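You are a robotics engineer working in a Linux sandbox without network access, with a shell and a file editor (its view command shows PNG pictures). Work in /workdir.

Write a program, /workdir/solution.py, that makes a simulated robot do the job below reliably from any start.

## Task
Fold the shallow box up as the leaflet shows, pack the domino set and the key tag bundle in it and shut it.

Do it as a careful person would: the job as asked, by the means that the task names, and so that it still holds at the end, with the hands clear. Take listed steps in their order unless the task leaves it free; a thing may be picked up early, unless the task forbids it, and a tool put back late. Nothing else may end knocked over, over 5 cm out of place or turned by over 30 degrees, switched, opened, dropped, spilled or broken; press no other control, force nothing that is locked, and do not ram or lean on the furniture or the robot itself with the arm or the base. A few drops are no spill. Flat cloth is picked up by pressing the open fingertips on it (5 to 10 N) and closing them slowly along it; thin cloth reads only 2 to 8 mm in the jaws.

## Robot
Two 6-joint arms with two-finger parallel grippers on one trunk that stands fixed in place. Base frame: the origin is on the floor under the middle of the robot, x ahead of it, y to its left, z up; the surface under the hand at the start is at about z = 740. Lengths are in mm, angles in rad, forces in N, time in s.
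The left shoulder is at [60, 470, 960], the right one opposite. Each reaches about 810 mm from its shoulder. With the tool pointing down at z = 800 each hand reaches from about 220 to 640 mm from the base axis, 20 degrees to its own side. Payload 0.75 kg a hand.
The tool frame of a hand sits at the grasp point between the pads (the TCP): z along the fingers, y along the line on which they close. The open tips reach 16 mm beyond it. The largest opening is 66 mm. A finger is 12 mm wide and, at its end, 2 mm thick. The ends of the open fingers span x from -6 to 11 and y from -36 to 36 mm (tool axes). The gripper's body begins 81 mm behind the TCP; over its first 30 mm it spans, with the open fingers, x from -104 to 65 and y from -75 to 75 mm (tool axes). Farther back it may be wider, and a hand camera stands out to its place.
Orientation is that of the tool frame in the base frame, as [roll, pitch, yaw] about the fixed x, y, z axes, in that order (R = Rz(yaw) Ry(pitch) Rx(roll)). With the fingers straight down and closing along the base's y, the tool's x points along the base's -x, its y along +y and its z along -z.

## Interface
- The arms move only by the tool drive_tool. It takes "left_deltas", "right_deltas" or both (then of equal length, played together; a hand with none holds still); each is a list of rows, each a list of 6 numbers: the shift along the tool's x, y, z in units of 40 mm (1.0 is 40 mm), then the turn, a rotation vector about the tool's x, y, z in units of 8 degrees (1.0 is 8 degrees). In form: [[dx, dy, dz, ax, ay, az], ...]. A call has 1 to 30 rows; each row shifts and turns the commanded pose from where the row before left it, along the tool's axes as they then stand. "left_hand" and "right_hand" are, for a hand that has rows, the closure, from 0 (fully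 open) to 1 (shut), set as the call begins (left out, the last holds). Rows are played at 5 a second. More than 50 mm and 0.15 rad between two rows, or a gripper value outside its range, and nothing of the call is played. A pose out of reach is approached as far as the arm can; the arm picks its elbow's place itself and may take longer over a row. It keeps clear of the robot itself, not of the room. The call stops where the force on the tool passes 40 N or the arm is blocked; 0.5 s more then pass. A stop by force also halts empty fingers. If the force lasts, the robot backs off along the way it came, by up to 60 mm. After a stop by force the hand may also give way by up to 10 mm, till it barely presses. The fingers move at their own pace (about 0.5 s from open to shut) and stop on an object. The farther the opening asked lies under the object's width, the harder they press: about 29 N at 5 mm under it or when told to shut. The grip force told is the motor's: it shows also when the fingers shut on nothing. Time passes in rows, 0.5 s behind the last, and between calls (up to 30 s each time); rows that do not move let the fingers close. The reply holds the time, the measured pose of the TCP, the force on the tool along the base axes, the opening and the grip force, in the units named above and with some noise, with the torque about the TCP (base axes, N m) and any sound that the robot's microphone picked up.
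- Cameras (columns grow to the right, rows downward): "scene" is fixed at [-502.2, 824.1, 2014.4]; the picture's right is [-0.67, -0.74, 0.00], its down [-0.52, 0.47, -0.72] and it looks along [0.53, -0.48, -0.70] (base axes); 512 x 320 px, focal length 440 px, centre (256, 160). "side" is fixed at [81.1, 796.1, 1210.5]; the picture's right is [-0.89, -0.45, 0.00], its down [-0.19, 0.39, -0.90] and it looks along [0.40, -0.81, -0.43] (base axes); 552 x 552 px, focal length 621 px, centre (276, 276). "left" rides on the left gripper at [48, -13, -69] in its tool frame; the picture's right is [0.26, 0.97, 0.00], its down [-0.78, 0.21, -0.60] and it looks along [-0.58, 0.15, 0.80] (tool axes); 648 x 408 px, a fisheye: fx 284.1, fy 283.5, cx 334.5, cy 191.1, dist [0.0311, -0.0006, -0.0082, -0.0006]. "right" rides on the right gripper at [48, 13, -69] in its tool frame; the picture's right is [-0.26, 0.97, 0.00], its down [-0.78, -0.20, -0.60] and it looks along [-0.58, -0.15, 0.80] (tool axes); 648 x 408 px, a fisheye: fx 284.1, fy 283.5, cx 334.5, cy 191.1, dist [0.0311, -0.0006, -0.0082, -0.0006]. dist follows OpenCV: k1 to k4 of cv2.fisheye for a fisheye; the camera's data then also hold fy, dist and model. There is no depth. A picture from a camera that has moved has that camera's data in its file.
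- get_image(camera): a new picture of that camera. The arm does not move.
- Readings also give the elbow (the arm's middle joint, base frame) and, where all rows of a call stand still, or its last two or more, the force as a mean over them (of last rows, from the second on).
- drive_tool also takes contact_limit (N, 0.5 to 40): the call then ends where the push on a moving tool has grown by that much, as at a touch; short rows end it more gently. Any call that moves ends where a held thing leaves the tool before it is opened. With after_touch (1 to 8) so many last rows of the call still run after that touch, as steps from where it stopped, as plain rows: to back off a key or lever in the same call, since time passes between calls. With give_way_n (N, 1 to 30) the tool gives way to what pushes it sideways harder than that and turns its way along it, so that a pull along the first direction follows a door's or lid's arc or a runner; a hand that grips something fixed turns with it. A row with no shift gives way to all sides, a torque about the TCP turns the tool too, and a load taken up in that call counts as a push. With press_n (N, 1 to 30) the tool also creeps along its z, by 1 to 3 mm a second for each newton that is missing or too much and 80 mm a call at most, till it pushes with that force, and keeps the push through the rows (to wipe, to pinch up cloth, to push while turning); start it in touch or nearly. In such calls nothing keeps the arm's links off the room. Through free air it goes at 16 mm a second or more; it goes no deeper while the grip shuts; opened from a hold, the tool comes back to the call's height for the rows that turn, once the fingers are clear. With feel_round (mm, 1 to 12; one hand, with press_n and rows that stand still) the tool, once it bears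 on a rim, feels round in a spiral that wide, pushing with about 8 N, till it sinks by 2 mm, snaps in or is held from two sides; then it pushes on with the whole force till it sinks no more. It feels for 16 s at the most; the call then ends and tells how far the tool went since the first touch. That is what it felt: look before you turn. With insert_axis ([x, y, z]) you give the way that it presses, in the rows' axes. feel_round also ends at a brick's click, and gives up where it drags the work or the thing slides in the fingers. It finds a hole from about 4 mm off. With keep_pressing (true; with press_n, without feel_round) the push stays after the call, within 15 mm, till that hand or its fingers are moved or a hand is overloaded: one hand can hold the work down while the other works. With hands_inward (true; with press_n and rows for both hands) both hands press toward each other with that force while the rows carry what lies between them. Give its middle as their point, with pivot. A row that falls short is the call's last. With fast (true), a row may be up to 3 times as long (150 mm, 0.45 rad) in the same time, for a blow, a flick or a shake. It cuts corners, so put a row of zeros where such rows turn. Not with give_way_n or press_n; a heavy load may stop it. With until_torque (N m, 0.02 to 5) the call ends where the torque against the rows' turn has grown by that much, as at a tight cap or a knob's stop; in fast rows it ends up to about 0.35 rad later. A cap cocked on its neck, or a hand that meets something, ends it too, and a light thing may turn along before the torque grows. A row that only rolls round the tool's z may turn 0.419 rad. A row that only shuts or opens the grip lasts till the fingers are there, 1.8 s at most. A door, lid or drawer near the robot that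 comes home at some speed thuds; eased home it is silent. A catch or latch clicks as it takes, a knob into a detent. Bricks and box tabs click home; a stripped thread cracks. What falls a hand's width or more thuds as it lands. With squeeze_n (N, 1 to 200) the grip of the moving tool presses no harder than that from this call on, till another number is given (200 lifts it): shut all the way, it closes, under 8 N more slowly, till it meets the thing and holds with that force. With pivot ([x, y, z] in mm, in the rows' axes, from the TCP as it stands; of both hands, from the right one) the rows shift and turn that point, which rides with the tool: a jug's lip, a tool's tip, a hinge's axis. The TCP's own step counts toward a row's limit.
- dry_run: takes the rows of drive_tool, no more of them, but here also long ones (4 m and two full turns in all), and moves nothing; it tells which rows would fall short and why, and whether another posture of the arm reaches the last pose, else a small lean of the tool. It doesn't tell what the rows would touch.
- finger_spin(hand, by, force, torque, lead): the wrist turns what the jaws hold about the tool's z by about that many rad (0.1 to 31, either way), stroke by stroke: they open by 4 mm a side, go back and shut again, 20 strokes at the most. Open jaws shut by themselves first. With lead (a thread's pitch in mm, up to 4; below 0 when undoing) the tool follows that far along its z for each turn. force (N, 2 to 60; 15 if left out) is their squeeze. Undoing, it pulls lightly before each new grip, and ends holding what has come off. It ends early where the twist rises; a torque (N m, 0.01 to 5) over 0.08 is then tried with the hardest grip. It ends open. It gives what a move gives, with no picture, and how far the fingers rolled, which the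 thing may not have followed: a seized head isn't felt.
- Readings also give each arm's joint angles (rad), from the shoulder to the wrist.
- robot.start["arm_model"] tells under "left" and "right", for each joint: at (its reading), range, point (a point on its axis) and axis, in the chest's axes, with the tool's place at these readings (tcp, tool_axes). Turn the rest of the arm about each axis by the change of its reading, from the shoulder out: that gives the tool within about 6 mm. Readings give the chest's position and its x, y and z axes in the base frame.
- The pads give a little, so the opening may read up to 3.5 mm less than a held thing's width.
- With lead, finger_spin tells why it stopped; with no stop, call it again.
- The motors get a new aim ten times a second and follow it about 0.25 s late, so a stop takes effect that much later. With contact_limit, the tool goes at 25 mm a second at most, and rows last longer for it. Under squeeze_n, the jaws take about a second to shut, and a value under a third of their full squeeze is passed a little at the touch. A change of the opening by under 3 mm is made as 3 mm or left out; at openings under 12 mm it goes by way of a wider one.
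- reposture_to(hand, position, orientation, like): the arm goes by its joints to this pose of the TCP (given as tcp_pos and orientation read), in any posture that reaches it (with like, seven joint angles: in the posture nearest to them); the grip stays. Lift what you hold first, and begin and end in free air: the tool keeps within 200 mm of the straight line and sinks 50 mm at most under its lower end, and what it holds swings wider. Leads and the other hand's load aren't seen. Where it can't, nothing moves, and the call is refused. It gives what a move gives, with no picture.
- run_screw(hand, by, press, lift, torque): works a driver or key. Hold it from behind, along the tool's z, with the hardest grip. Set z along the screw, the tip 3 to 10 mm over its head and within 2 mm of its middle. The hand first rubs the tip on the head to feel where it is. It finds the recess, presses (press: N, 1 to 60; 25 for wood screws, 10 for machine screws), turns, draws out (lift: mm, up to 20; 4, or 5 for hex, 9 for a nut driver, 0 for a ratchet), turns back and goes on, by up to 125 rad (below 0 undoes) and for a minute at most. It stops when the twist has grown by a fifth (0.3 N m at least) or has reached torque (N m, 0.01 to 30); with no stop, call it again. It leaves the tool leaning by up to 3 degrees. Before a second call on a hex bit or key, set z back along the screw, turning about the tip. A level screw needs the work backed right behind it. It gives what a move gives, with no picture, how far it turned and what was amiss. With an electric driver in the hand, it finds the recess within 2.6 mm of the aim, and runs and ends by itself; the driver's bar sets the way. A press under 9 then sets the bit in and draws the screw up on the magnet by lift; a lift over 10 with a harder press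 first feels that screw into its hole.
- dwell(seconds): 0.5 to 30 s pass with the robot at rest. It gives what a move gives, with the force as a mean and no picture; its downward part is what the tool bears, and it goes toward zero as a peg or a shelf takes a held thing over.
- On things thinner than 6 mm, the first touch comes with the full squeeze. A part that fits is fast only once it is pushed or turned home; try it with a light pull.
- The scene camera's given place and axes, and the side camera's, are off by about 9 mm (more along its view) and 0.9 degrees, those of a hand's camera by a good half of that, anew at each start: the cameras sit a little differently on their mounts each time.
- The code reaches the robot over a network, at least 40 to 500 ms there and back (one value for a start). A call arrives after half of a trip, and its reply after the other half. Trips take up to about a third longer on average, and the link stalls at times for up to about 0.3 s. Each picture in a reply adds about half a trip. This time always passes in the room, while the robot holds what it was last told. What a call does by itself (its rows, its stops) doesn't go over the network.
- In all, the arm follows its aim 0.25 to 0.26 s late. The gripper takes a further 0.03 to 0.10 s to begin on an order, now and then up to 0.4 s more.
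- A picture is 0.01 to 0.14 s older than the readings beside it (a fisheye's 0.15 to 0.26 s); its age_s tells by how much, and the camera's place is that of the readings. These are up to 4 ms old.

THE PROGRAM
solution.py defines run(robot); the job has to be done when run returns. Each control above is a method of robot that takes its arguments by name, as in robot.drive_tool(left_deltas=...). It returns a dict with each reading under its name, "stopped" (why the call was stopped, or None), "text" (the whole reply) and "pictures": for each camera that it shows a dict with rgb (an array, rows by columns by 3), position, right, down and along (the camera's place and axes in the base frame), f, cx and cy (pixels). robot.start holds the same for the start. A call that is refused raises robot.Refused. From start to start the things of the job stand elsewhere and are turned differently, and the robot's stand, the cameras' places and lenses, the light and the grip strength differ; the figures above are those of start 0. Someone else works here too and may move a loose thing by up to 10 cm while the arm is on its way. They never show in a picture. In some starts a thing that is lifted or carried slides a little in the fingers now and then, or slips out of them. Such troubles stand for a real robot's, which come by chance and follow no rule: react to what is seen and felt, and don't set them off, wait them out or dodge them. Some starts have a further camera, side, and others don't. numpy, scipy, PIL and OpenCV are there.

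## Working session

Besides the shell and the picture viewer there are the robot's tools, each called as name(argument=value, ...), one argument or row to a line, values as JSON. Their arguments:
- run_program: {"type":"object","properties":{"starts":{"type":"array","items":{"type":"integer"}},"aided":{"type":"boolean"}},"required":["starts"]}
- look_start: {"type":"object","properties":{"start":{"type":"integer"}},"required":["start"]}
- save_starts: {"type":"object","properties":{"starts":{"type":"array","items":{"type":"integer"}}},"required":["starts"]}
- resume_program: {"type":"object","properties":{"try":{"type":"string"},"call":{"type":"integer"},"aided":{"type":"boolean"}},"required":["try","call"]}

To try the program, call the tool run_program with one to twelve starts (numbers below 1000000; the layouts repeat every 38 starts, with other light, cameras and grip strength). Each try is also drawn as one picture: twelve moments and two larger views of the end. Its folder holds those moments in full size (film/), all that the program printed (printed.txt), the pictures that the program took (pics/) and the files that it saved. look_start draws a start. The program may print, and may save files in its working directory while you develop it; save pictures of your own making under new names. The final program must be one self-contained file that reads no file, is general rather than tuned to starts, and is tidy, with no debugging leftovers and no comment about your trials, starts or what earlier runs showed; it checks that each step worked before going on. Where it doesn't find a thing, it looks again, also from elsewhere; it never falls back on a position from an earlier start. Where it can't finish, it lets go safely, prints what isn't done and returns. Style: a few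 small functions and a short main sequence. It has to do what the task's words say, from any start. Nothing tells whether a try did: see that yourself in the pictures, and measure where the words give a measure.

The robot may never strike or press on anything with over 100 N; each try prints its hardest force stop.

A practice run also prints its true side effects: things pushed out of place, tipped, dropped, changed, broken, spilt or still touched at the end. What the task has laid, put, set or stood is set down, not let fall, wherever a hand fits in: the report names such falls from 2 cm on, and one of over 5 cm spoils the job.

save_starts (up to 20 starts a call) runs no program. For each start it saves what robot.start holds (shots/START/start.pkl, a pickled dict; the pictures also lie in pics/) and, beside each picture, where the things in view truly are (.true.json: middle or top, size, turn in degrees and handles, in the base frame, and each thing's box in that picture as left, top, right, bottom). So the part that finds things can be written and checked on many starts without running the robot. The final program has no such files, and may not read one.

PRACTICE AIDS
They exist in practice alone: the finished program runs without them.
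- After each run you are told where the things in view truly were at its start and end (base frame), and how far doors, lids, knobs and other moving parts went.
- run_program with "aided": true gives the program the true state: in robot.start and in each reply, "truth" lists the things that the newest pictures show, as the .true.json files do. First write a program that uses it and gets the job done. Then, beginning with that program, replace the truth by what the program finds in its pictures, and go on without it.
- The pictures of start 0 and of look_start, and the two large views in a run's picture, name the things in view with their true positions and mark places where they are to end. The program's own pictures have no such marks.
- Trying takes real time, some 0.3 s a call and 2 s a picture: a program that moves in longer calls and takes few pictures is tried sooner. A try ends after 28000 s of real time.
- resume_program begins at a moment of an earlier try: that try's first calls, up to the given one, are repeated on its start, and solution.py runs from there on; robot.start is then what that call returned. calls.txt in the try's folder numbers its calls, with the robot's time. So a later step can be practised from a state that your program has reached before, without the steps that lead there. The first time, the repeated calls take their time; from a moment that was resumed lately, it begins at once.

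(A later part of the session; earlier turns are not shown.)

```bash
cd /workdir && cat src/core.py && cat tools/build.sh && cat src/dev.py
```

```text
"""Fold a mailer box up from its flat blank, pack two things in it and shut it.

Lengths are in mm, angles in degrees (joints in rad), forces in N. The box's frame has u across it, v towards
the lid and z up from the table. All is planned with the lid on the robot's left; where it lies on the right,
the world is mirrored and the hands swap roles.
"""
from collections import namedtuple
from contextlib import suppress
from itertools import product

import cv2
import numpy as np
from scipy.spatial.transform import Rotation

TABLE = 740.0
U, V, Z = np.eye(3)


class Failed(Exception):
    """A step did not work."""


def check(condition, trouble):
    if not condition:
        raise Failed(trouble)


# ---------------------------------------------------------------- geometry

def vec(*values):
    return np.array(values, float)


def turn(axis, degrees=1.0):
    return cv2.Rodrigues(np.radians(degrees) * np.asarray(axis, float))[0]


def rotvec(R):
    return Rotation.from_matrix(R).as_rotvec()


def unit(v):
    return v / np.maximum(np.linalg.norm(v, axis=-1, keepdims=True), 1e-9)


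def tool(yaw=0, tilt=0, towards=0):
    """Fingers down, closing along v turned by yaw, then tilted to point towards a heading."""
    return turn(turn(Z, towards) @ -V, tilt) @ turn(Z, yaw) @ np.diag([-1.0, 1.0, -1.0])


def tip(y=0.0):
    """A fingertip in tool axes, y from the middle of the jaws."""
    return vec(2.5, y, 16)


def finger(R, direction, width):
    """Of a hand's two fingertips, the one that lies towards a direction."""
    return tip(np.sign(R[:, 1] @ direction) * width / 2)


# The point `at` of the tool goes to p with orientation R and pushes with F. None keeps the last R or at.
Way = namedtuple('Way', 'p R at F')


class Frame:
    """A place on the table, or on a floor that lies on it."""

    def __init__(self, x=0.0, y=0.0, yaw=0.0, floor=0.0):
        self.pose, self.height = vec(x, y, yaw), TABLE + floor

    @classmethod
    def through(cls, point, place, yaw):
        """The frame with a yaw that has one of its points at a place."""
        return cls(*(place - turn(Z, yaw) @ point)[:2], yaw)

    @property
    def axes(self):
        return turn(Z, self.pose[2])

    def world(self, p):
        return np.asarray(p, float) @ self.axes.T + [*self.pose[:2], self.height]

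    def local(self, p):
        return (p - vec(*self.pose[:2], self.height)) @ self.axes

    def way(self, p, R=None, at=None, F=(0, 0, 0)):
        return Way(self.world(p), None if R is None else self.axes @ R, at, self.axes @ F)


# ---------------------------------------------------------------- arms

UPPER_ARM, FOREARM, HAND, ELBOW_BEND = 305.9, 300.0, 199.8, 0.1974
LOWEST, HIGHEST = vec(-3.05, -1.81, 0.035, -3.05, -1.83, -3.05), vec(3.05, 1.22, 3.1, 3.05, 2.19, 3.05)
STIFFNESS = vec(46, 300, 280, 25, 200, 15) * 1000      # N mm per rad
FRICTION = vec(2.6, 12.8, 6.5, 3.5, 3.8, 2) / 1000     # rad that a joint trails its command
FLANGE = np.array([[0, 0, 1.0], [0, 1, 0], [-1, 0, 0]])
OPEN = 66


def spin(axis, rad):
    return cv2.Rodrigues(rad * axis)[0]


class Arm:
    """One arm. It plans in true joint angles and makes up for their offsets, sag, friction and give."""

    def __init__(self, rig, side):
        self.rig, self.side = rig, side
        self.name = 'left' if side * rig.mirror[1] > 0 else 'right'
        self.shoulder = vec(60, 470 * side, 960)
        self.errors = np.zeros(15)      # joint offsets, the camera's shift and turn on its mount, the shoulder's shift
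        start, M = rig.robot.start, rig.mirror
        R, camera = Rotation.from_euler('xyz', start[self.name + '_orientation']).as_matrix(), start['pictures'][self.name]
        self.mount = (M * ((np.array(camera['position']) - start[self.name + '_tcp_pos']) @ R),
                      M[:, None] * (R.T @ np.array([camera['right'], camera['down'], camera['along']]).T))
        self.at = tip()
        self.resync()
        self.sent = self.holding(self.aim)

    def chain(self, q):
        """The tool's position and orientation, and a point on each joint's axis with its direction."""
        s, R = -self.side, spin(Z, -self.side * q[0])
        elbow = self.shoulder + R @ spin(V, q[1] + ELBOW_BEND) @ Z * UPPER_ARM
        fore = R @ spin(V, q[1] + q[2] - np.pi / 2) @ spin(U, s * q[3])
        wrist, hand = elbow + fore[:, 0] * FOREARM, fore @ spin(V, q[4]) @ spin(U, s * q[5])
        axes = [s * Z, R[:, 1], R[:, 1], s * fore[:, 0], fore[:, 1], s * hand[:, 0]]
        points = [self.shoulder, self.shoulder, elbow, wrist, wrist, wrist]
        return wrist + hand[:, 0] * HAND, hand @ FLANGE, np.array(points), np.array(axes)

    def solve(self, p, R):
        """The joint angles for a tool pose, or None."""
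        s, w = -self.side, p - R[:, 2] * HAND - self.shoulder - self.errors[12:]
        d = np.linalg.norm(w)
        if not 150 < d < UPPER_ARM + FOREARM - 2:
            return None
        q0 = s * np.arctan2(w[1], w[0])
        q1 = np.arccos(w[2] / d) - np.arccos((UPPER_ARM ** 2 + d * d - FOREARM ** 2) / (2 * UPPER_ARM * d)) - ELBOW_BEND
        q2 = np.arccos((d * d - UPPER_ARM ** 2 - FOREARM ** 2) / (2 * UPPER_ARM * FOREARM)) + ELBOW_BEND
        M = (spin(Z, s * q0) @ spin(V, q1 + q2 - np.pi / 2)).T @ R @ FLANGE.T
        q = vec(q0, q1, q2, s * np.arctan2(M[1, 0], -M[2, 0]), np.arccos(np.clip(M[0, 0], -1, 1)),
                s * np.arctan2(M[0, 1], M[0, 2]))
        return q if np.all((LOWEST < q - self.offsets) & (q - self.offsets < HIGHEST)) else None

    def sag(self, q):
        """What the command must exceed the joint angles by to carry the arm's weight."""
        _, R, points, axes = self.chain(q)
        masses = [(0.75, points[3] + R[:, 2] * 90), (0.7, points[2:4].mean(0)), (0.8, points[1:3].mean(0))]
        shoulder, elbow = (sum(m * np.cross(p - points[j], Z) @ axes[j] for m, p in masses[:4 - j]) for j in (1, 2))
        return vec(0, 31.4 * shoulder, 21.6 * elbow, 0, 0, 0) / 1e6

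    @property
    def other(self):
        return self.rig.arms[self.side < 0]

    @property
    def offsets(self):
        return np.radians(self.errors[:6])

    @property
    def joints(self):
        return np.delete(self.rig.reading[self.name + '_joint angles'], 2)

    @property
    def width(self):
        return self.rig.reading[self.name + '_width']

    @property
    def force(self):
        return self.rig.mirror * self.rig.reading[self.name + '_force']

    @property
    def torque(self):
        return 1000 * self.rig.axial * self.rig.reading[self.name + '_ft_torque']

    def target(self, at=None):
        return self.goal[0] + self.goal[1] @ (self.at if at is None else at)

    def where(self, at=None):
        p, R = self.chain(self.joints + self.offsets)[:2]
        return p + R @ (self.at if at is None else at) + self.errors[12:]

    def camera(self, joints):
        p, R = self.chain(joints + self.offsets)[:2]
        return p + R @ (self.mount[0] + self.errors[6:9]) + self.errors[12:], R @ turn(self.errors[9:12]) @ self.mount[1]

    def resync(self, q=None):
        """Plan on from the joint angles q, else from where the arm stands."""
        self.aim = self.joints + self.offsets if q is None else q
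        p, R = self.chain(self.aim)[:2]
        self.goal, self.push, self.slack = (p + self.errors[12:], R), np.zeros(3), np.zeros(6)

    def holding(self, q):
        """The commanded pose that keeps the arm at the joint angles q."""
        return self.chain(q - self.offsets + self.sag(q))[:2]

    def reaches(self, way):
        p = way.p - way.R @ way.at
        return all(self.solve(p + margin * unit(p - self.shoulder), way.R) is not None for margin in (0, 12))

    def jump(self, way):
        """Go through free air by the joints."""
        q, M = self.solve(way.p - way.R @ way.at, way.R), self.rig.mirror
        check(q is not None, f'the {self.name} hand cannot reach {way.p.round()}')
        p, R = self.holding(q)
        angles = Rotation.from_matrix(M[:, None] * R * M).as_euler('xyz')
        stop = self.rig.call('reposture_to', hand=self.name, position=(M * p).tolist(), orientation=angles.tolist(),
                             like=np.insert(q - self.offsets, 2, 0).tolist())
        check(not stop, stop)
        self.at, self.sent = way.at, (p, R)
        self.resync(q)

    def command(self, point, R, push):
        """The pose to send so that the tool's point comes there and pushes that hard."""
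        q = self.solve(point - R @ self.at, R)
        check(q is not None and abs(q - self.aim).max() < 0.8, f'the {self.name} hand cannot reach {point.round()}')
        _, _, points, axes = self.chain(q)
        aim = q + np.cross(axes, point - points) @ push / STIFFNESS
        self.slack, self.aim = np.clip(self.slack + (aim - self.aim) / 0.002, -1, 1), aim
        return self.chain(aim - self.offsets + self.sag(q) + self.slack * FRICTION)[:2]

    def go(self, *ways, grip=None, squeeze=None, step=30, swing=6, hold=0):
        """Go straight from way to way, by at most step mm and swing degrees a row, then rest for hold rows."""
        poses = []
        for way in ways:
            (p, R), self.at = self.goal, self.at if way.at is None else way.at
            start, twist = p + R @ self.at, np.zeros(3) if way.R is None else rotvec(R.T @ way.R)
            n = int(max(np.linalg.norm(way.p - start) / step, np.degrees(np.linalg.norm(twist)) / swing) * 0.999) + 1
            poses += [self.command(start + f * (way.p - start), R @ spin(twist, f), self.push + f * (way.F - self.push))
                      for f in np.arange(1, n + 1) / n]
            R = R @ spin(twist, 1)
            self.goal, self.push = (way.p - R @ self.at, R), way.F
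        options = {} if grip is None else {self.name + '_hand': float(np.clip(1 - grip / OPEN, 0, 1))}
        if squeeze:
            options['squeeze_n'] = squeeze
        poses = poses or [self.sent]
        self.play(poses + poses[-1:] * hold, options)

    def play(self, poses, options):
        """Send poses as rows. Card that slips off the fingers stops a call; then both arms take up their aims again."""
        while poses:
            rows, done, M, A, other = [], [], self.rig.mirror, self.rig.axial, self.other.sent
            for (p0, R0), (p1, R1) in zip([self.sent] + poses, poses):
                shift, twist = (p1 - p0) @ R0, rotvec(R0.T @ R1)
                n = int(max(np.linalg.norm(shift) / 48, np.linalg.norm(twist) / 0.145)) + 1
                if len(rows) + n > 30:
                    break
                rows += [[*M * (shift @ spin(twist, i / n)) / 40 / n, *A * np.degrees(twist) / 8 / n] for i in range(n)]
                done.append(len(rows))
            stop = self.rig.call('drive_tool', **{self.name + '_deltas': np.array(rows).tolist()}, **options)
            if not stop:
                self.sent, poses = poses[len(done) - 1], poses[len(done):]
                continue
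            check('left the tool' in stop, stop)
            poses = poses[min(np.searchsorted(done, int(stop.split()[3])), len(done) - 1):]
            self.other.play([other], {})

    def bear(self, F):
        """Push with F from where the fingertip has come to rest, so that no error of place adds to the force."""
        self.go(Way(self.where(), None, None, F), hold=1)

    def press(self, way, force):
        """Feel down for the card at a way's point and bear on it."""
        self.go(way._replace(p=way.p + 10 * Z))
        for height in range(4, -13, -2):
            self.go(way._replace(p=way.p + height * Z))
            if self.force[2] > 12 or self.where()[2] > self.target()[2] + 5:
                return self.bear(-force * Z)
        raise Failed('the card is not where it was expected')

    def lower(self, way, distance):
        """Feel down the last stretch to a way's point. Tells how far over it the hand comes to rest."""
        for above in range(distance, -1, -4):
            self.go(way._replace(p=way.p + above * Z))
            if self.force[2] > 9 and self.where()[2] > self.target()[2] + 2.5:
                break
        return self.where()[2] - way.p[2]

    def rise(self, height):
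        """Ease off and go straight up to a height over the table."""
        p = self.target()
        if p[2] < TABLE + height - 1 or self.push.any():
            self.go(*(Way(vec(*p[:2], z), None, None, np.zeros(3)) for z in (p[2], max(p[2], TABLE + height))))

    def hover(self, way, grip, height=90):
        """Go over a way's point through free air, and set the jaws there."""
        self.rise(min(height, 110))
        self.jump(Way(vec(*way.p[:2], TABLE + height), way.R, way.at, np.zeros(3)))
        self.go(grip=grip, squeeze=200)


class Rig:
    """The robot, seen as it is or in a mirror. One arm works at the box's front and one at its back."""

    def __init__(self, robot):
        self.robot, self.reading, self.clicks = robot, robot.start, 0
        self.edge, self.views = 380, []      # x of the table's front edge, and the pictures that map the table
        self.things = {}                     # where the things to be packed were last seen
        self.face(1)

    def face(self, sign):
        self.mirror, self.axial = vec(1, sign, 1), vec(sign, 1, sign)
        self.front, self.back = self.arms = Arm(self, -1), Arm(self, 1)

    def over_table(self, points):
        """Which points lie over the part of the table that is worked on."""
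        return (points[..., 0] > self.edge + 4) & (points[..., 0] < 610) & (abs(points[..., 1]) < 480)

    def call(self, control, **arguments):
        try:
            self.reading = getattr(self.robot, control)(**arguments)
        except self.robot.Refused as refusal:
            return f'refused: {refusal}'
        self.clicks += sum(line.count('click') for line in self.reading['text'].split('\n') if line.startswith('heard'))
        for arm in self.arms if self.reading['stopped'] else ():
            arm.sent = arm.holding(arm.joints + arm.offsets)
        return self.reading['stopped']

    def wait(self, seconds):
        self.call('dwell', seconds=seconds)


#!/bin/bash
# tools/build.sh            -> final program;  tools/build.sh "dict(...)" -> with harness
cd /workdir
if [ -z "$1" ]; then cat src/core.py src/vision.py src/look.py src/skills.py src/main.py | grep -Ev '^ *(dbg|trace)\(' > solution.py
else (cat src/core.py src/vision.py src/look.py src/skills.py src/main.py; echo "DEV = $1"; cat src/dev.py src/exp.py) > solution.py; fi
python -c "import ast;ast.parse(open('solution.py').read())"


# ================================================================ DEV HARNESS (not in the final program)
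import os, pickle, time, traceback
np.set_printoptions(suppress=True, linewidth=220, formatter={'float': lambda v: f'{v:.1f}'.rstrip('0').rstrip('.')})
I = lambda v: str(np.round(v).astype(int).tolist()).replace(' ', '')
AB = lambda n: ''.join(w[0] for w in n.split()[2:]).upper() if n != 'shallow box lid' else 'lid'
import builtins
def print(*a): 
    with open('out.txt', 'a') as f: builtins.print(*a, file=f)
class Spy:
    def __init__(s, robot): s.r = robot; s.start = robot.start; s.Refused = robot.Refused; s.log = []; s.n = 0; s.truth = robot.start.get('truth'); s.rig = None
    def __getattr__(s, name):
        def f(**k):
            s.n += 1
            try: r = getattr(s.r, name)(**k)
            except s.r.Refused as e: print(s.n, 'REFUSED', name, str(e)[:150]); s.n -= 1; raise
            e = dict(n=s.n, f=name, r={a: b for a, b in r.items() if a not in ('arm_model', 'pictures')})
            if name == 'get_image':
                e['pic'] = r['pictures'][k['camera']]; e['cam'] = k['camera']; s.truth = r.get('truth')
            else:
                if r['stopped']: print(s.n, 'STOP', r['stopped'][8:70])
                for l in r['text'].split('\n'):
                    if 'out of reach' in l: print(s.n, 'SHORT', l[:5], l[-70:])
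                    if l.startswith('heard'): print(s.n, l)
            if s.rig: e['arms'] = {a.name: dict(goal=a.goal, at=a.at, push=a.push, errors=a.errors, side=a.side, sent=a.sent, slack=a.slack, aim=a.aim) for a in s.rig.arms}
            if STATE.get('box'): e['box'] = (STATE['box'].pose.copy(), dict(STATE['box'].angles))
            s.log.append(e); return r
        return f
STATE = {}
def truth_text(short=False):
    spy = STATE['spy']; T = spy.truth
    if not T: return ''
    m = spy.rig.mirror[1]; b = [t for t in T if t['name'] == 'shallow box']; out = ''
    if b and STATE.get('box'):
        p = vec(b[0]['centre'][0], b[0]['centre'][1] * m, b[0]['yaw'] if m > 0 else 180 - b[0]['yaw']); d = STATE['box'].pose - p; d[2] = (d[2] + 180) % 360 - 180
        out = f"d{d - STATE.setdefault('bias', d)}" if not short else ''
    seen = STATE.setdefault('seen', {}); new = {AB(t['name']): round(t['now']) for t in T if 'now' in t}
    new = {k: v for k, v in sorted(new.items()) if abs(v - seen.get(k, 0)) > 1.5}; seen.update(new)
    return out + ' ' + ' '.join(f'{k}{v}' for k, v in new.items())
def trace(t):
    with open('out.txt', 'a') as f: f.write(t + ' ')
def dbg(tag, *arms, cam=None):
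    spy = STATE.get('spy')
    if not spy: return
    spy.get_image(camera=cam or ('side' if 'side' in spy.start0['pictures'] else 'scene')); spy.log[-1]['tag'] = tag; box = STATE.get('box') or Box()
    print(spy.n, tag, *[f"{a.name[0]}{I(box.local(a.where()))} e{I(box.local(a.where()) - box.local(a.goal[0] + a.goal[1] @ a.at))} F{I(a.force @ box.axes)} w{a.width:.0f}" for a in arms], truth_text(True))
SN = lambda n: n if isinstance(n, str) else ''.join(w[0] for w in n[0].split()) + '+-'[n[1] < 0]
_locate, _calibrate = locate, calibrate
def locate(arm, box):
    STATE['box'] = box; expect = box.expected
    try: _locate(arm, box)
    finally:
        if 'spy' in STATE and (expect or np.abs(box.pose - STATE.get('last', 0)).max() > 2): STATE['last'] = box.pose.copy(); print(STATE['spy'].n, 'at', box.pose, *[f'{SN(n)}={box.angles[n]:.0f}' for n in expect], '|', truth_text())
def calibrate(rig, box, matches):
    e = _calibrate(rig, box, matches); STATE['box'] = box
    print('cal', len(matches), 'of', len(rig.views) - 2, 'miss', round(np.median(e), 2), round(e.max(), 2), box.pose, rig.front.errors[:6], rig.back.errors[:6]); return e
def save_state(i, rig, box, spy):
    arms = [{k: v for k, v in a.__dict__.items() if k != 'rig'} for a in rig.arms]
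    views = [(v.arm.side, v.joints, v.lens) for v in rig.views] if i <= 1 else []
    rest = {k: v for k, v in rig.__dict__.items() if k not in ('robot', 'front', 'back', 'arms', 'views', 'things')}
    pickle.dump(dict(i=i, arms=arms, views=views, rig=rest, things={k: (*v.pose, v.height - TABLE) for k, v in rig.things.items()}, box=box.__dict__, bias=STATE.get('bias', 0), start0=spy.start0), open(f'state{spy.n}.pkl', 'wb'))
def load_state(d, n, spy):
    S = pickle.load(open(f'/workdir/runs/{d}/state{n}.pkl', 'rb')); spy.start = spy.start0 = S['start0']; spy.n = n; rig = Rig(spy); rig.__dict__.update(S['rig'])
    for a, v in zip(rig.arms, S['arms']): a.__dict__.update(v)
    rig.views = [View(rig.arms[int(s > 0)], j, l) for s, j, l in S['views']]; rig.things = {k: Frame(*v) for k, v in S['things'].items()}
    box = STATE['box'] = Box(); box.__dict__.update(S['box']); STATE['bias'] = S['bias']; return S['i'], rig, box
def which(prefix, now):
    if not isinstance(prefix, str): return prefix
    import glob; best = []
    for f in glob.glob(f'/workdir/runs/{prefix}_start*/state*.pkl'):
        r = pickle.load(open(f, 'rb'))['rig']['reading']
        best.append((sum(abs(np.subtract(r[k], now[k])).sum() for k in ('left_joint angles', 'right_joint angles')) + abs(r['t'] - now['t']) / 300, f.split('/')[-2], int(f.split('state')[-1][:-4])))
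    print('resume', min(best)); return min(best)[1:]
def run(robot):
    spy = STATE['spy'] = Spy(robot); spy.start0 = robot.start; first, box = 0, None
    if DEV.get('resume'): first, rig, box = load_state(*which(DEV['resume'], robot.start), spy)
    else: rig = Rig(spy)
    spy.rig = rig; t0 = time.time()
    try:
        if box is None: box = attempt(rig, survey, tries=2); print('edge', rig.edge, 'flip', rig.mirror[1]); truth_text()
        if DEV.get('exp'): experiment(rig, box); return
        for i, (_, step, *a) in list(enumerate(STEPS))[first:]:
            save_state(i, rig, box, spy)
            if i == DEV.get('stop'): break
            if i in DEV.get('skip', ()): continue
            print('==', i, step.__name__, *map(SN, [x if not isinstance(x, int) else str(x) for x in a]), spy.n); attempt(rig, step, box, *a, tries=DEV.get('tries', 3))
        else: rest(*rig.arms); print('ALL DONE')
    except Failed as e: print('FAILED', spy.n, e); dbg('failed', *rig.arms) if STATE.get('box') else 0
    except Exception: print(traceback.format_exc()[-700:])
    finally: pickle.dump(dict(log=spy.log, start=spy.start0, mirror=rig.mirror), open('log.pkl', 'wb')); print('real', round(time.time() - t0)); builtins.print(''.join(open('out.txt').readlines()[-3:])[-250:])
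```

```bash
cd /workdir && cat src/skills.py && cat src/look.py
```

```text
# ---------------------------------------------------------------- working the card

class Hinge:
    """A crease as a hand works it: a point on it, the way its flap points when flat, and the flap's length."""

    def __init__(self, u, v, outward, length, z=CARD / 2):
        self.origin, self.outward, self.length, self.axis = vec(u, v, z), outward, length, np.cross(outward, Z)

    def turn(self, angle):
        return turn(self.axis, angle)

    def along(self, angle):
        return self.turn(angle) @ self.outward

    def point(self, r, angle, outside=0.0):
        return self.origin + r * self.along(angle) + outside * self.along(angle - 90)

    def angle(self, p):
        """How far the flap is folded if p lies on its outer face."""
        across, up = (p - self.origin) @ -self.outward, p[2] - self.origin[2]
        return 180 - np.degrees(np.arctan2(up, across) - np.arcsin(1.5 / max(np.hypot(up, across), 2)))


CREASES = {'inner': Hinge(0, -138.4, -V, 47.1), 'flap': Hinge(0, 284.6, V, 40.4),
           **{('side', s): Hinge(76.5 * s, -58, s * U, 49.8) for s in (1, -1)},
           **{('wing', s): Hinge(72 * s, 235, s * U, 41.3) for s in (1, -1)}}


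def corner_towards(R, direction):
    """The end of the shut fingertips' edge that lies towards a direction."""
    return vec(8 if R[:, 0] @ direction > 0 else -5, 0, 16)


def pin(arm, box, force=21):
    """Pin the base or the lid to the table with shut fingers, the hand leaning out of the other one's way."""
    u, v, towards = (0, 64, -90) if arm is arm.rig.back else (-15, 155, 80)
    way = box.way((u, v, CARD), tool(0, 40, towards), tip())
    if arm.push[2] > 1 - force or np.linalg.norm(arm.where() - way.p) > 12:
        rest(arm.other)
        arm.hover(way, grip=0)
        arm.press(way, force)


def prise(arm, box, hinge, yaw):
    """Break a flat crease: one fingertip pins the card behind it, the other takes the flap's edge and tips it up.

    Both tips hold by friction alone, and the outer one only if it reaches right down to the table."""
    length, inward, anchor = hinge.length, -hinge.outward, hinge.point(-10, 0, -1.5)
    width, lean, p = length + 16, -5.0, anchor.copy()

    def way(F):
        return box.way(p, hinge.turn(lean) @ tool(yaw), finger(tool(yaw), inward, width + 2), F)

    def bear(push=0, weight=22, **jaws):
        arm.go(way(push * inward - (weight + 2) * Z), swing=2, **jaws)
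        p[2] -= np.clip(weight - arm.force[2], -10, 5) / 10
        trace(f'{arm.width - length:.1f}/{arm.force[2]:.0f}' if jaws else f'{arm.torque @ box.axes @ hinge.axis / -arm.force[2]:.0f}')

    def rock(step):
        """Lean until the weight is on the inner tip or, leaning back, on the outer one."""
        nonlocal lean
        while -7 < lean < 1 and np.sign(step) * arm.torque @ box.axes @ hinge.axis > -12 * arm.force[2]:
            lean += step
            bear()
    arm.hover(way(0 * Z), grip=width)
    arm.press(way(0 * Z), 20)
    p = box.local(arm.target())
    rock(0.35)
    p[:2], width = anchor[:2], length + 9
    bear(grip=length - 4, squeeze=10, hold=6)
    width = arm.width
    bear(grip=width + 1, hold=3)
    rock(-0.3)
    bear(4, 23, grip=width - 4, squeeze=10, hold=5)
    width, p[:2] = arm.width, box.local(arm.where(finger(tool(yaw), inward, arm.width + 2)))[:2]
    trace(f'b{(hinge.origin - p) @ hinge.outward:.1f} |')
    for lean, squeeze, weight in ((3, 9, 25), (9, 10, 26), (14, 10, 27), (19, 10, 27), (24, 10, 27), (30, 9, 26),
                                  (38, 8, 24), (45, 7, 22)):
        before = arm.width
        bear(4, weight, grip=length - 3.5, squeeze=squeeze)
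        if arm.width < length - 2.8 or lean > 5 and arm.width < before - 3.5:
            break
    else:
        arm.rig.wait(3)
    dbg(f'prise {lean}', arm)
    held, lean, p = lean > 40, min(lean, 24), box.local(arm.where())
    arm.go(Way(arm.where(), None, None, -15 * Z), grip=width + 3, hold=2)
    arm.go(way(-8 * Z), squeeze=200, hold=1)
    arm.rise(80)
    return held


def sweep(arm, box, hinge, end):
    """Lift a broken flap by its edge with shut fingers, push it over to an angle and hold it there to set."""
    length, (yaw, tilt, stiffness) = hinge.length, (0, 0, 1) if end > 140 else (90, 20, 0.5)
    at, hard = corner_towards(tool(yaw), -hinge.outward), end > 160      # the ears make a side hard to press down

    def way(angle, down=0):
        R = hinge.turn(-tilt * np.clip((150 - angle) / 60, 0, 1)) @ tool(yaw)
        torque, depth = (22 + angle) * stiffness, np.interp(angle, (0, 30, 110, 140), (8, 11, 9, 3 if hard else 10))
        if angle < 100 - tilt:
            pull = torque / length * hinge.along(angle + 90) - 3 * np.cos(np.radians(angle)) * hinge.along(angle)
            return box.way(hinge.point(length, angle, 1.5) + depth * hinge.turn(10) @ R[:, 2], R, at, pull)
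        pull = torque / (length - depth) * hinge.along(angle + 90)
        return box.way(hinge.point(length - depth, angle, 1.5), R, at, pull + down * hinge.along(255))
    first = box.local(way(18).p)
    first[2] = max(first[2], 6)
    start = first + 8 * hinge.outward
    arm.hover(way(18)._replace(p=box.world(start)), grip=0)
    arm.go(box.way(start + 12 * Z))
    arm.go(box.way(start), box.way(first), *map(way, np.linspace(24, min(end, 150), (min(end, 150) - 18) // 6)), step=8, hold=1)
    for down in range(4, 25, 4) if hard else [0]:
        arm.go(way(end, down), step=5, hold=1)
        trace(f'{hinge.angle(box.local(arm.where())):.0f}/{arm.force[2]:.0f}')
        if hinge.angle(box.local(arm.where())) > end - 4 or arm.force[2] > 30:
            break
    arm.rig.wait(10)
    reached = hinge.angle(box.local(arm.where())) > end - 12
    dbg('swept', arm)
    arm.go(*(box.way(hinge.point(length - 6, angle, 1.5), F=(angle - 90) / 20 * hinge.along(angle + 90))
             for angle in np.linspace(end - 10, 95, 5)),
           box.way(hinge.point(length - 6, min(76, end * 0.5), 3)), box.way(hinge.point(length + 45, min(84, end * 0.55), 8)))
    return reached


def twist_ear(arm, box, s):
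    """Pinch a front ear and twist it well past square, keeping its side upright."""
    def way(angle, side=91, height=21):
        lean, twist = turn(V, s * (90 - side)), turn(Z, -s * angle)
        return box.way(vec(76.5 * s, -78.2, 1.5) + lean @ (twist @ (-36 * V) + height * Z), lean @ twist @ tool(90 * s), tip())
    start = max(-25, box.angles['front ear', s])
    arm.hover(way(start, 94), grip=58)
    arm.go(way(start, 94))
    arm.go(grip=0, hold=2)
    dbg('ear', arm)
    check(1 < arm.width < 6, 'the ear is not between the fingers')
    arm.go(*map(way, np.linspace(start, 152, 24)), swing=8, hold=1)
    arm.rig.wait(8)
    dbg('twisted', arm)
    arm.go(*map(way, np.linspace(152, 90, 9)), swing=8)
    arm.go(way(90), way(90), way(90, height=80), grip=22)


FRONT = Hinge(0, -81.6, -V, 49.9)


def on_inner_wall(r, wall, top, inner):
    """A point on the inner wall's outer face; its angle and that of the wall's top count from the front wall."""
    return FRONT.point(49.9, wall) + 6.9 * FRONT.along(wall + top) + FRONT.point(r, wall + inner, 1.5) - FRONT.origin


def lift_front(arm, box, width):
    """Raise the front wall by the inner wall's edge, the jaws opening on the way."""
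    def way(wall, width=0):
        inner = min(15 + 0.67 * wall, 42)
        tilt, depth = np.interp(wall + inner, (15, 88, 132), (-30, -25, 0)), np.interp(wall, (0, 30, 90), (6, 12, 16))
        R = FRONT.turn(tilt) @ tool()
        at_edge = on_inner_wall(47.1, wall, inner / 2, inner) + depth * FRONT.along(tilt - 63) + 2 * FRONT.along(tilt)
        on_face = on_inner_wall(47.1 - depth, wall, inner / 2, inner) + 2 * FRONT.along(wall + inner - 90)
        pull = (0.5 + wall / 60) * FRONT.along(wall + 90) - 2 * np.cos(np.radians(wall)) * FRONT.along(wall)
        blend = np.clip((wall + inner - tilt - 117) / 10, 0, 1)
        return box.way(at_edge + blend * (on_face - at_edge), R, finger(R, V, width), pull)
    start = box.local(way(0).p) - 8 * V
    arm.hover(way(0)._replace(p=box.world(start)), grip=0)
    arm.go(box.way(start + 10 * Z))
    arm.go(box.way(start), way(0), step=5)
    arm.go(*map(way, range(3, 61, 3)))
    arm.go(*(way(wall, width) for wall in range(63, 91, 3)), grip=width)


def roll_top(arm, box):
    """Roll the wall's top over the ears, pressing close to its crease so that this is the one that gives."""
    lift_front(arm, box, 20)
    dbg('wall up', arm)
    inner, outer = (finger(tool(), side, 20) for side in (V, -V))
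    arm.go(*(box.way(on_inner_wall(32, 90, 16, angle), FRONT.turn(1.25 * (45 - angle)) @ tool(), inner,
                     4 * FRONT.along(angle + 180)) for angle in (50, 55, 60, 65)), hold=1)
    for top, angle, tilt, F in ((20, 65, -33, (0, 5, -11)), (45, 90, -22, (0, 4, -11)), (70, 115, -10, (0, 2, -9)),
                                (92, 132, 0, (0, 1, -7))):
        arm.go(box.way(on_inner_wall(11, 90, top, angle), FRONT.turn(tilt) @ tool(), outer, F), step=3, swing=4, hold=1)
    arm.rig.wait(8)
    dbg('rolled', arm)
    arm.go(box.way(on_inner_wall(11, 90, 60, 95)), box.way((0, -85, 110)), step=12)


def tuck_inner_wall(arm, box):
    """Stand the front wall up with one finger, fold the inner wall down with the other and pinch them together."""
    def way(p, tilt, width, F=(0, 0, 0)):
        return box.way(p, FRONT.turn(tilt) @ tool(), finger(tool(), -V, width), F)
    start = FRONT.point(40, 40, 5)
    arm.hover(way(start - 55 * V, -40, OPEN), grip=OPEN)
    arm.go(way(start, -40, OPEN))
    arm.go(*(way(FRONT.point(40, wall, 1.5), -40, OPEN, max(0, wall - 50) / 10 * FRONT.along(wall + 90))
             for wall in range(45, 91, 9)), hold=1)
    for width, tilt, z, down in ((55, -40, 41, 0), (45, -32, 41, 0), (42, -14, 37, 2), (38, 0, 32, 2), (33, 0, 20, 4),
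                                 (33, 0, 9, 3), (25, 0, 9, 1), (17, 0, 9, 1)):
        arm.go(way((0, -83.1, z), tilt, width, (0, 1, -down)), grip=width, swing=4, step=5, hold=1)
    dbg('deep', arm)
    arm.go(way((0, -78.5, 9), 0, 0), grip=0, hold=3)
    dbg('pinched', arm)
    check(arm.width < 12, 'the inner wall does not fold down')
    for width, squeeze in ((0, 12), (10.5, 200), (0, 6)):      # the tabs find their slots as the pinch eases
        arm.go(Way(arm.where() - 1.5 * Z, None, None, -6 * Z), grip=width, squeeze=squeeze, hold=5)
        if arm.rig.clicks:
            break
    arm.bear(0 * Z)
    arm.go(way((0, -78.5, 9), 0, 0), grip=24, squeeze=200, hold=1)
    arm.go(grip=40)
    arm.rise(100)


def press_top(arm, box):
    """Press the front wall's top until the tabs are home in their slots."""
    p = vec(0, -76.5, 53)
    arm.hover(box.way(p, tool(90), tip()), grip=0)
    arm.go(box.way(p + 8 * Z), box.way(p), step=8)
    for force in (6, 13, 20):
        arm.go(box.way(p - force / 8 * Z, F=-force * Z), hold=2)
    dbg('pressed', arm)
    arm.rise(100)


def clamp_front(arm, box):
    """Hold the box by its front wall."""
    p = vec(0, -78, 26)
    arm.hover(box.way(p, tool(), tip()), grip=36)
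    arm.go(box.way(p))
    arm.go(grip=0, hold=3)
    dbg('clamp', arm)
    check(4 < arm.width < 14, 'the front wall is not between the fingers')
    arm.go(box.way(p, F=-10 * Z))


def unclamp(arm, box):
    arm.go(box.way((0, -78, 28)), grip=30, hold=2)
    arm.rise(90)


def push_ear(arm, box, s):
    """Push a back ear round by its top edge, well past square."""
    hinge, R, at = vec(76.5 * s, 78.2, 49), tool(90, 18, -55), vec(2.5, 0, 2)

    def way(angle, force=0):
        along, ahead = turn(Z, s * angle) @ V, turn(Z, s * (angle + 90)) @ V
        return box.way(hinge + 36 * along - 10 * ahead, R, at, force * ahead)
    arm.hover(way(-66), grip=0, height=110)
    arm.go(way(-66))
    arm.go(*(way(angle, np.clip((angle + 50) / 25, 0, 2)) for angle in range(-56, 165, 10)), way(166, 3), hold=1)
    arm.rig.wait(9)
    dbg('pushed', arm)
    arm.go(*(way(angle, (angle - 90) / 35) for angle in range(150, 80, -15)), way(85))
    arm.rise(120)


# ---------------------------------------------------------------- the lid

BACK = Hinge(0, 81.6, V, 202)      # the back wall and the lid, taken as one flap
LID = Hinge(0, 81.6, V, 152.8, z=51.7)      # the lid on the upright back wall, shut at 180 degrees


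def break_back(arm, box):
    """Lift the lid by its flap far enough for it to stay off the table."""
    def way(angle, lead=0, r=18):
        flap = angle + 66 + lead
        return box.way(BACK.point(203, angle) + r * BACK.along(flap), BACK.turn(flap - 90) @ tool(), tip())
    arm.hover(way(0, r=90), grip=36)
    arm.go(way(0))
    arm.go(grip=0, hold=2)
    check(1 < arm.width < 6, 'the flap is not between the fingers')
    arm.go(*(way(angle, angle / 8) for angle in range(4, 49, 4)))
    arm.rig.wait(6)
    dbg('lifted', arm)
    arm.go(*(way(angle, angle / 8) for angle in (40, 33, 27, 20, 14)))
    arm.go(way(14, 2), way(14, 2), way(14, 2, 70), grip=30)


def swing_lid(rig, box):
    """Raise the back wall and swing the lid most of the way over, while the front hand keeps the box from sliding."""
    R = BACK.turn(-42) @ tool(90)
    at = corner_towards(R, -V)

    def rising(angle):
        depth, blend = np.interp(angle, (7, 50, 70), (20, 22, 35)), np.clip((angle - 60) / 10, 0, 1)
        at_edge, on_face = BACK.point(202, angle) + depth * BACK.along(-116), BACK.point(202 - depth, angle, 1.5)
        pull = 0.7 * BACK.along(angle + 90) - np.cos(np.radians(angle)) * BACK.along(angle)
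        return box.way(at_edge + blend * (on_face - at_edge), R, at, pull)

    def falling(angle):
        r = 117 - 1.3 * max(0, angle - 25)
        return box.way(LID.point(r, 90 + angle, 1.5), R, at, 82 / r * LID.along(200 + 0.6 * angle))
    start = box.local(rising(12).p) + 35 * V
    rig.back.go(box.way(box.local(rig.back.where()) + vec(0, 40, 10)), box.way(start + vec(0, 15, 60), R, at),
                box.way(start), grip=0, swing=8)
    rig.back.go(*map(rising, range(12, 61, 3)))
    dbg('60', rig.back)
    unclamp(rig.front, box)
    rig.front.go(box.way((0, -135, 80), tool(0, 48, 90)))
    rig.front.go(box.way((0, -110, 30)), box.way((0, -86, 30)), grip=0)
    rig.back.go(*map(rising, range(63, 91, 3)))
    rig.back.go(*map(falling, range(5, 66, 5)))
    dbg('65', rig.back, rig.front)
    check(rig.back.where()[2] - rig.back.target()[2] < 15, 'a wing has caught on a side')
    rig.front.go(box.way((0, -145, 40)), box.way((0, -150, 110)))


def tuck_flap(rig, box):
    """Cup the lid's front corner between the jaws, bend the flap in behind the front wall and lower the lid."""
    front, back, width = rig.front, rig.back, 58
    upper, lower = (finger(tool(), side, width) for side in (V, -V))

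    def cup(gap, flap, outside=0, inward=0):
        p = LID.point(152.8, 180 - gap) + 24 * LID.along(180 - gap + flap) + (1.5 + outside) * LID.along(90 - gap + flap)
        tilt = np.degrees(np.arcsin((LID.point(0, 180 - gap, 1.5) - p) @ LID.along(90 - gap) / width)) - gap
        return box.way(p + inward * V, LID.turn(tilt) @ tool(), lower, -0.4 * Z)
    first = cup(20, 64, outside=8)
    front.go(first._replace(p=first.p + 35 * Z, F=np.zeros(3)), first, grip=width)
    dbg('cup', front, back)
    back.go(box.way(box.local(back.where()) + vec(0, 10, 20)), *map(box.way, ((0, 105, 70), (0, 100, 32), (0, 85, 32))))
    back.go(box.way((0, 84, 32), F=-1.8 * V))
    inward = 5
    front.go(cup(20, 75, inward=1), cup(19, 92, inward=3), cup(18, 106, inward=inward), step=3, hold=1)
    for _ in range(6):
        short = box.local(back.where())[1] - 83.1 + box.local(cup(18, 106).p)[1] - box.local(front.where())[1]
        dbg(f'push {short:.1f}', front, back)
        if short < 1.2:
            break
        inward += 1.5 * short
        front.go(cup(18, 106, inward=inward), step=3, hold=1)
    front.go(cup(14, 106, inward=inward), cup(11, 105, inward=inward), step=3, hold=1)
    dbg('in', front, back)
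    back.go(box.way((0, 84, 32), F=-0.5 * V))
    front.go(box.way(LID.point(124, 170, 1.5), None, upper, -0.5 * Z), step=4)
    dbg('free', front, back)
    for force in (1, 2, 3, 4, 5.5, 7, 9):
        front.go(box.way(LID.point(124, 180, 1.5), F=-force * Z), step=4, hold=1)
        dbg(f'press {force}', front)
        if box.local(front.where())[2] < 52.5:
            break
    rig.wait(8)
    back.go(box.way((0, 95, 35)), box.way((0, 200, 150)))
    front.go(box.way(LID.point(124, 180, 8)), box.way((0, -60, 120)))
# ---------------------------------------------------------------- finding things

WORLD, GRASP = Frame(), tool(0, 10)
LYING = [0, 1, 2], [0, 2, 1]      # a thing's length, width and height when it lies flat and on its side


def rest(*arms):
    """Take hands out of the way, each high over its own end of the table."""
    for arm in arms:
        way = WORLD.way((310, 400 * arm.side, 250), tool(), tip())
        if np.linalg.norm(arm.target(way.at) - way.p) > 1:
            arm.rise(120)
            arm.jump(way)


def vantage(arm, target, R, distance):
    """The hand's place from which its camera sees a point clear of the fingers."""
    return Way(target - R @ (distance * vec(-0.3, 0.1 * arm.side, 0.95)), R, arm.mount[0], np.zeros(3))


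def look_from(arm, way):
    arm.jump(way)
    return View.take(arm)


def find_blank(rig):
    """Find the blank roughly, and mirror the world if its lid lies on the right."""
    for arm in rig.arms:
        arm.go(grip=0, squeeze=200)
        rest(arm)
    for side, y in ((0, -40), (1, 40), (0, -200), (1, 200)):
        arm, box = rig.arms[side], Box(450, 0, 0)
        view = look_from(arm, WORLD.way((290, y, 290), tool(), tip()))
        rest(arm)
        view.search(box, 400, 180)
        if align(view, box):
            if abs(box.pose[2]) > 90:
                rig.face(-rig.mirror[1])
                box.pose = vec(box.pose[0], -box.pose[1], (-box.pose[2]) % 360 - 180)
            return box
    raise Failed('the blank was not found')


def survey(rig):
    """Calibrate both arms and their cameras on the flat blank, and map the table."""
    postures = ((0, 0, 0), (0, 35, -90), (-80, 0, 0), (-80, 35, 90), (0, 35, 90), (40, 40, 20), (90, 35, 0),
                (90, 0, 0), (90, 25, 180), (165, 20, 0))
    for distance in (250, 280, 230):
        box, matches, rig.views = find_blank(rig), [], []
        for arm in rig.arms:
            s, target = -arm.side, box.world((0, 70 + 160 * arm.side, 0))
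            target[0] = np.clip(target[0], 400, 440)
            ways = [vantage(arm, target, tool(s * yaw, tilt, s * towards), distance) for yaw, tilt, towards in postures]
            views = [look_from(arm, way) for way in ways if arm.reaches(way)]
            matches += filter(None, (align(view, box) for view in views))
            rest(arm)
            rig.views += [*views, View.take(arm)]
        if matches:
            calibrate(rig, box, matches)
            matches = [(view, *match[:2]) for view in rig.views if len((match := view.match(box, 6))[1]) > 30]
        if all(sum(view.arm is arm for view, _, _ in matches) >= 6 for arm in rig.arms):
            if calibrate(rig, box, matches).max() < 1.2:
                rig.edge = ROOM.points()[(table_map(rig).sum(1) > 60).argmax(), 0, 0]
                for arm in rig.arms:
                    arm.resync()
                return box
    raise Failed('the cameras could not be calibrated on the blank')


def table_map(rig):
    return np.any([view.sample(view.table, ROOM.points()) > 0.9 for view in rig.views], 0)


def locate(arm, box):
    """Measure where the box lies, and how far the creases that have been worked are folded."""
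    pose, before = box.pose, box.angles
    v = -50 if arm is arm.rig.front else 235
    for u, shift, z in ((-60, 0, 140), (-70, 40, 220), (-30, -30, 180)):
        arm.hover(box.way((u, v + shift * arm.side, 0), tool(), tip()), OPEN, z)
        view = View.take(arm)
        for moved in (False, True):
            box.pose, box.angles = pose.copy(), dict(before)
            if moved:
                view.search(box, 130, 40)
            view.scan(box)
            if view.fit(box):
                box.expected = {}
                return
        box.pose, box.angles = pose, before
    raise Failed('the box was not found as expected')


def arm_for(rig, place):
    return rig.arms[int(place.pose[1] > 0)]


def grasp_tool(arm, place):
    """The hand's orientation for taking a thing across its width, leaning outward if the thing lies far off."""
    heading = np.degrees(np.arctan2(*(place.world(0 * Z) - arm.shoulder)[1::-1])) - place.pose[2]
    choices = [turn(turn(Z, heading) @ -V, tilt) @ GRASP for tilt in range(0, 41, 4)]
    return next((R for R in choices if all(arm.reaches(place.way(z * Z, R, tip())) for z in (12, 110))), choices[-1])


def look_down(arm, place, distance):
    """Look at a place between the open fingers."""
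    R = grasp_tool(arm, place)
    p = 26 * Z - R @ vec(-0.3 * distance, 0, distance)
    arm.hover(place.way(p, R, tip()), OPEN, p[2])
    return View.take(arm)


def find_thing(rig, box, name):
    """Look for a thing where it was last seen, then all over the table. The hand ends up over it."""
    spots = [Frame(x, y * side) for x, y in ((460, 380), (600, 330), (580, 500), (430, 180)) for side in (-1, 1)]
    for place in filter(None, [rig.things.get(name), *spots]):
        for distance in (210, 90, 90, 130, 90)[place not in spots:]:
            arm, last = arm_for(rig, place), place
            u, v, _ = box.local(place.world(0 * Z))
            view, floor = look_down(arm, place, distance), CARD * (abs(u) < 110 and -80 < v < 285)
            place, whole = max((view.find(name, THINGS[name][order], floor) for order in LYING), key=lambda found: found[1])
            if not place or arm_for(rig, place) is not arm:
                break
            if whole and distance < 200 and np.linalg.norm((place.pose - last.pose)[:2]) < 25:
                rig.things[name] = place
                return place
        rest(arm)
    raise Failed(f'the {name} was not found')
```

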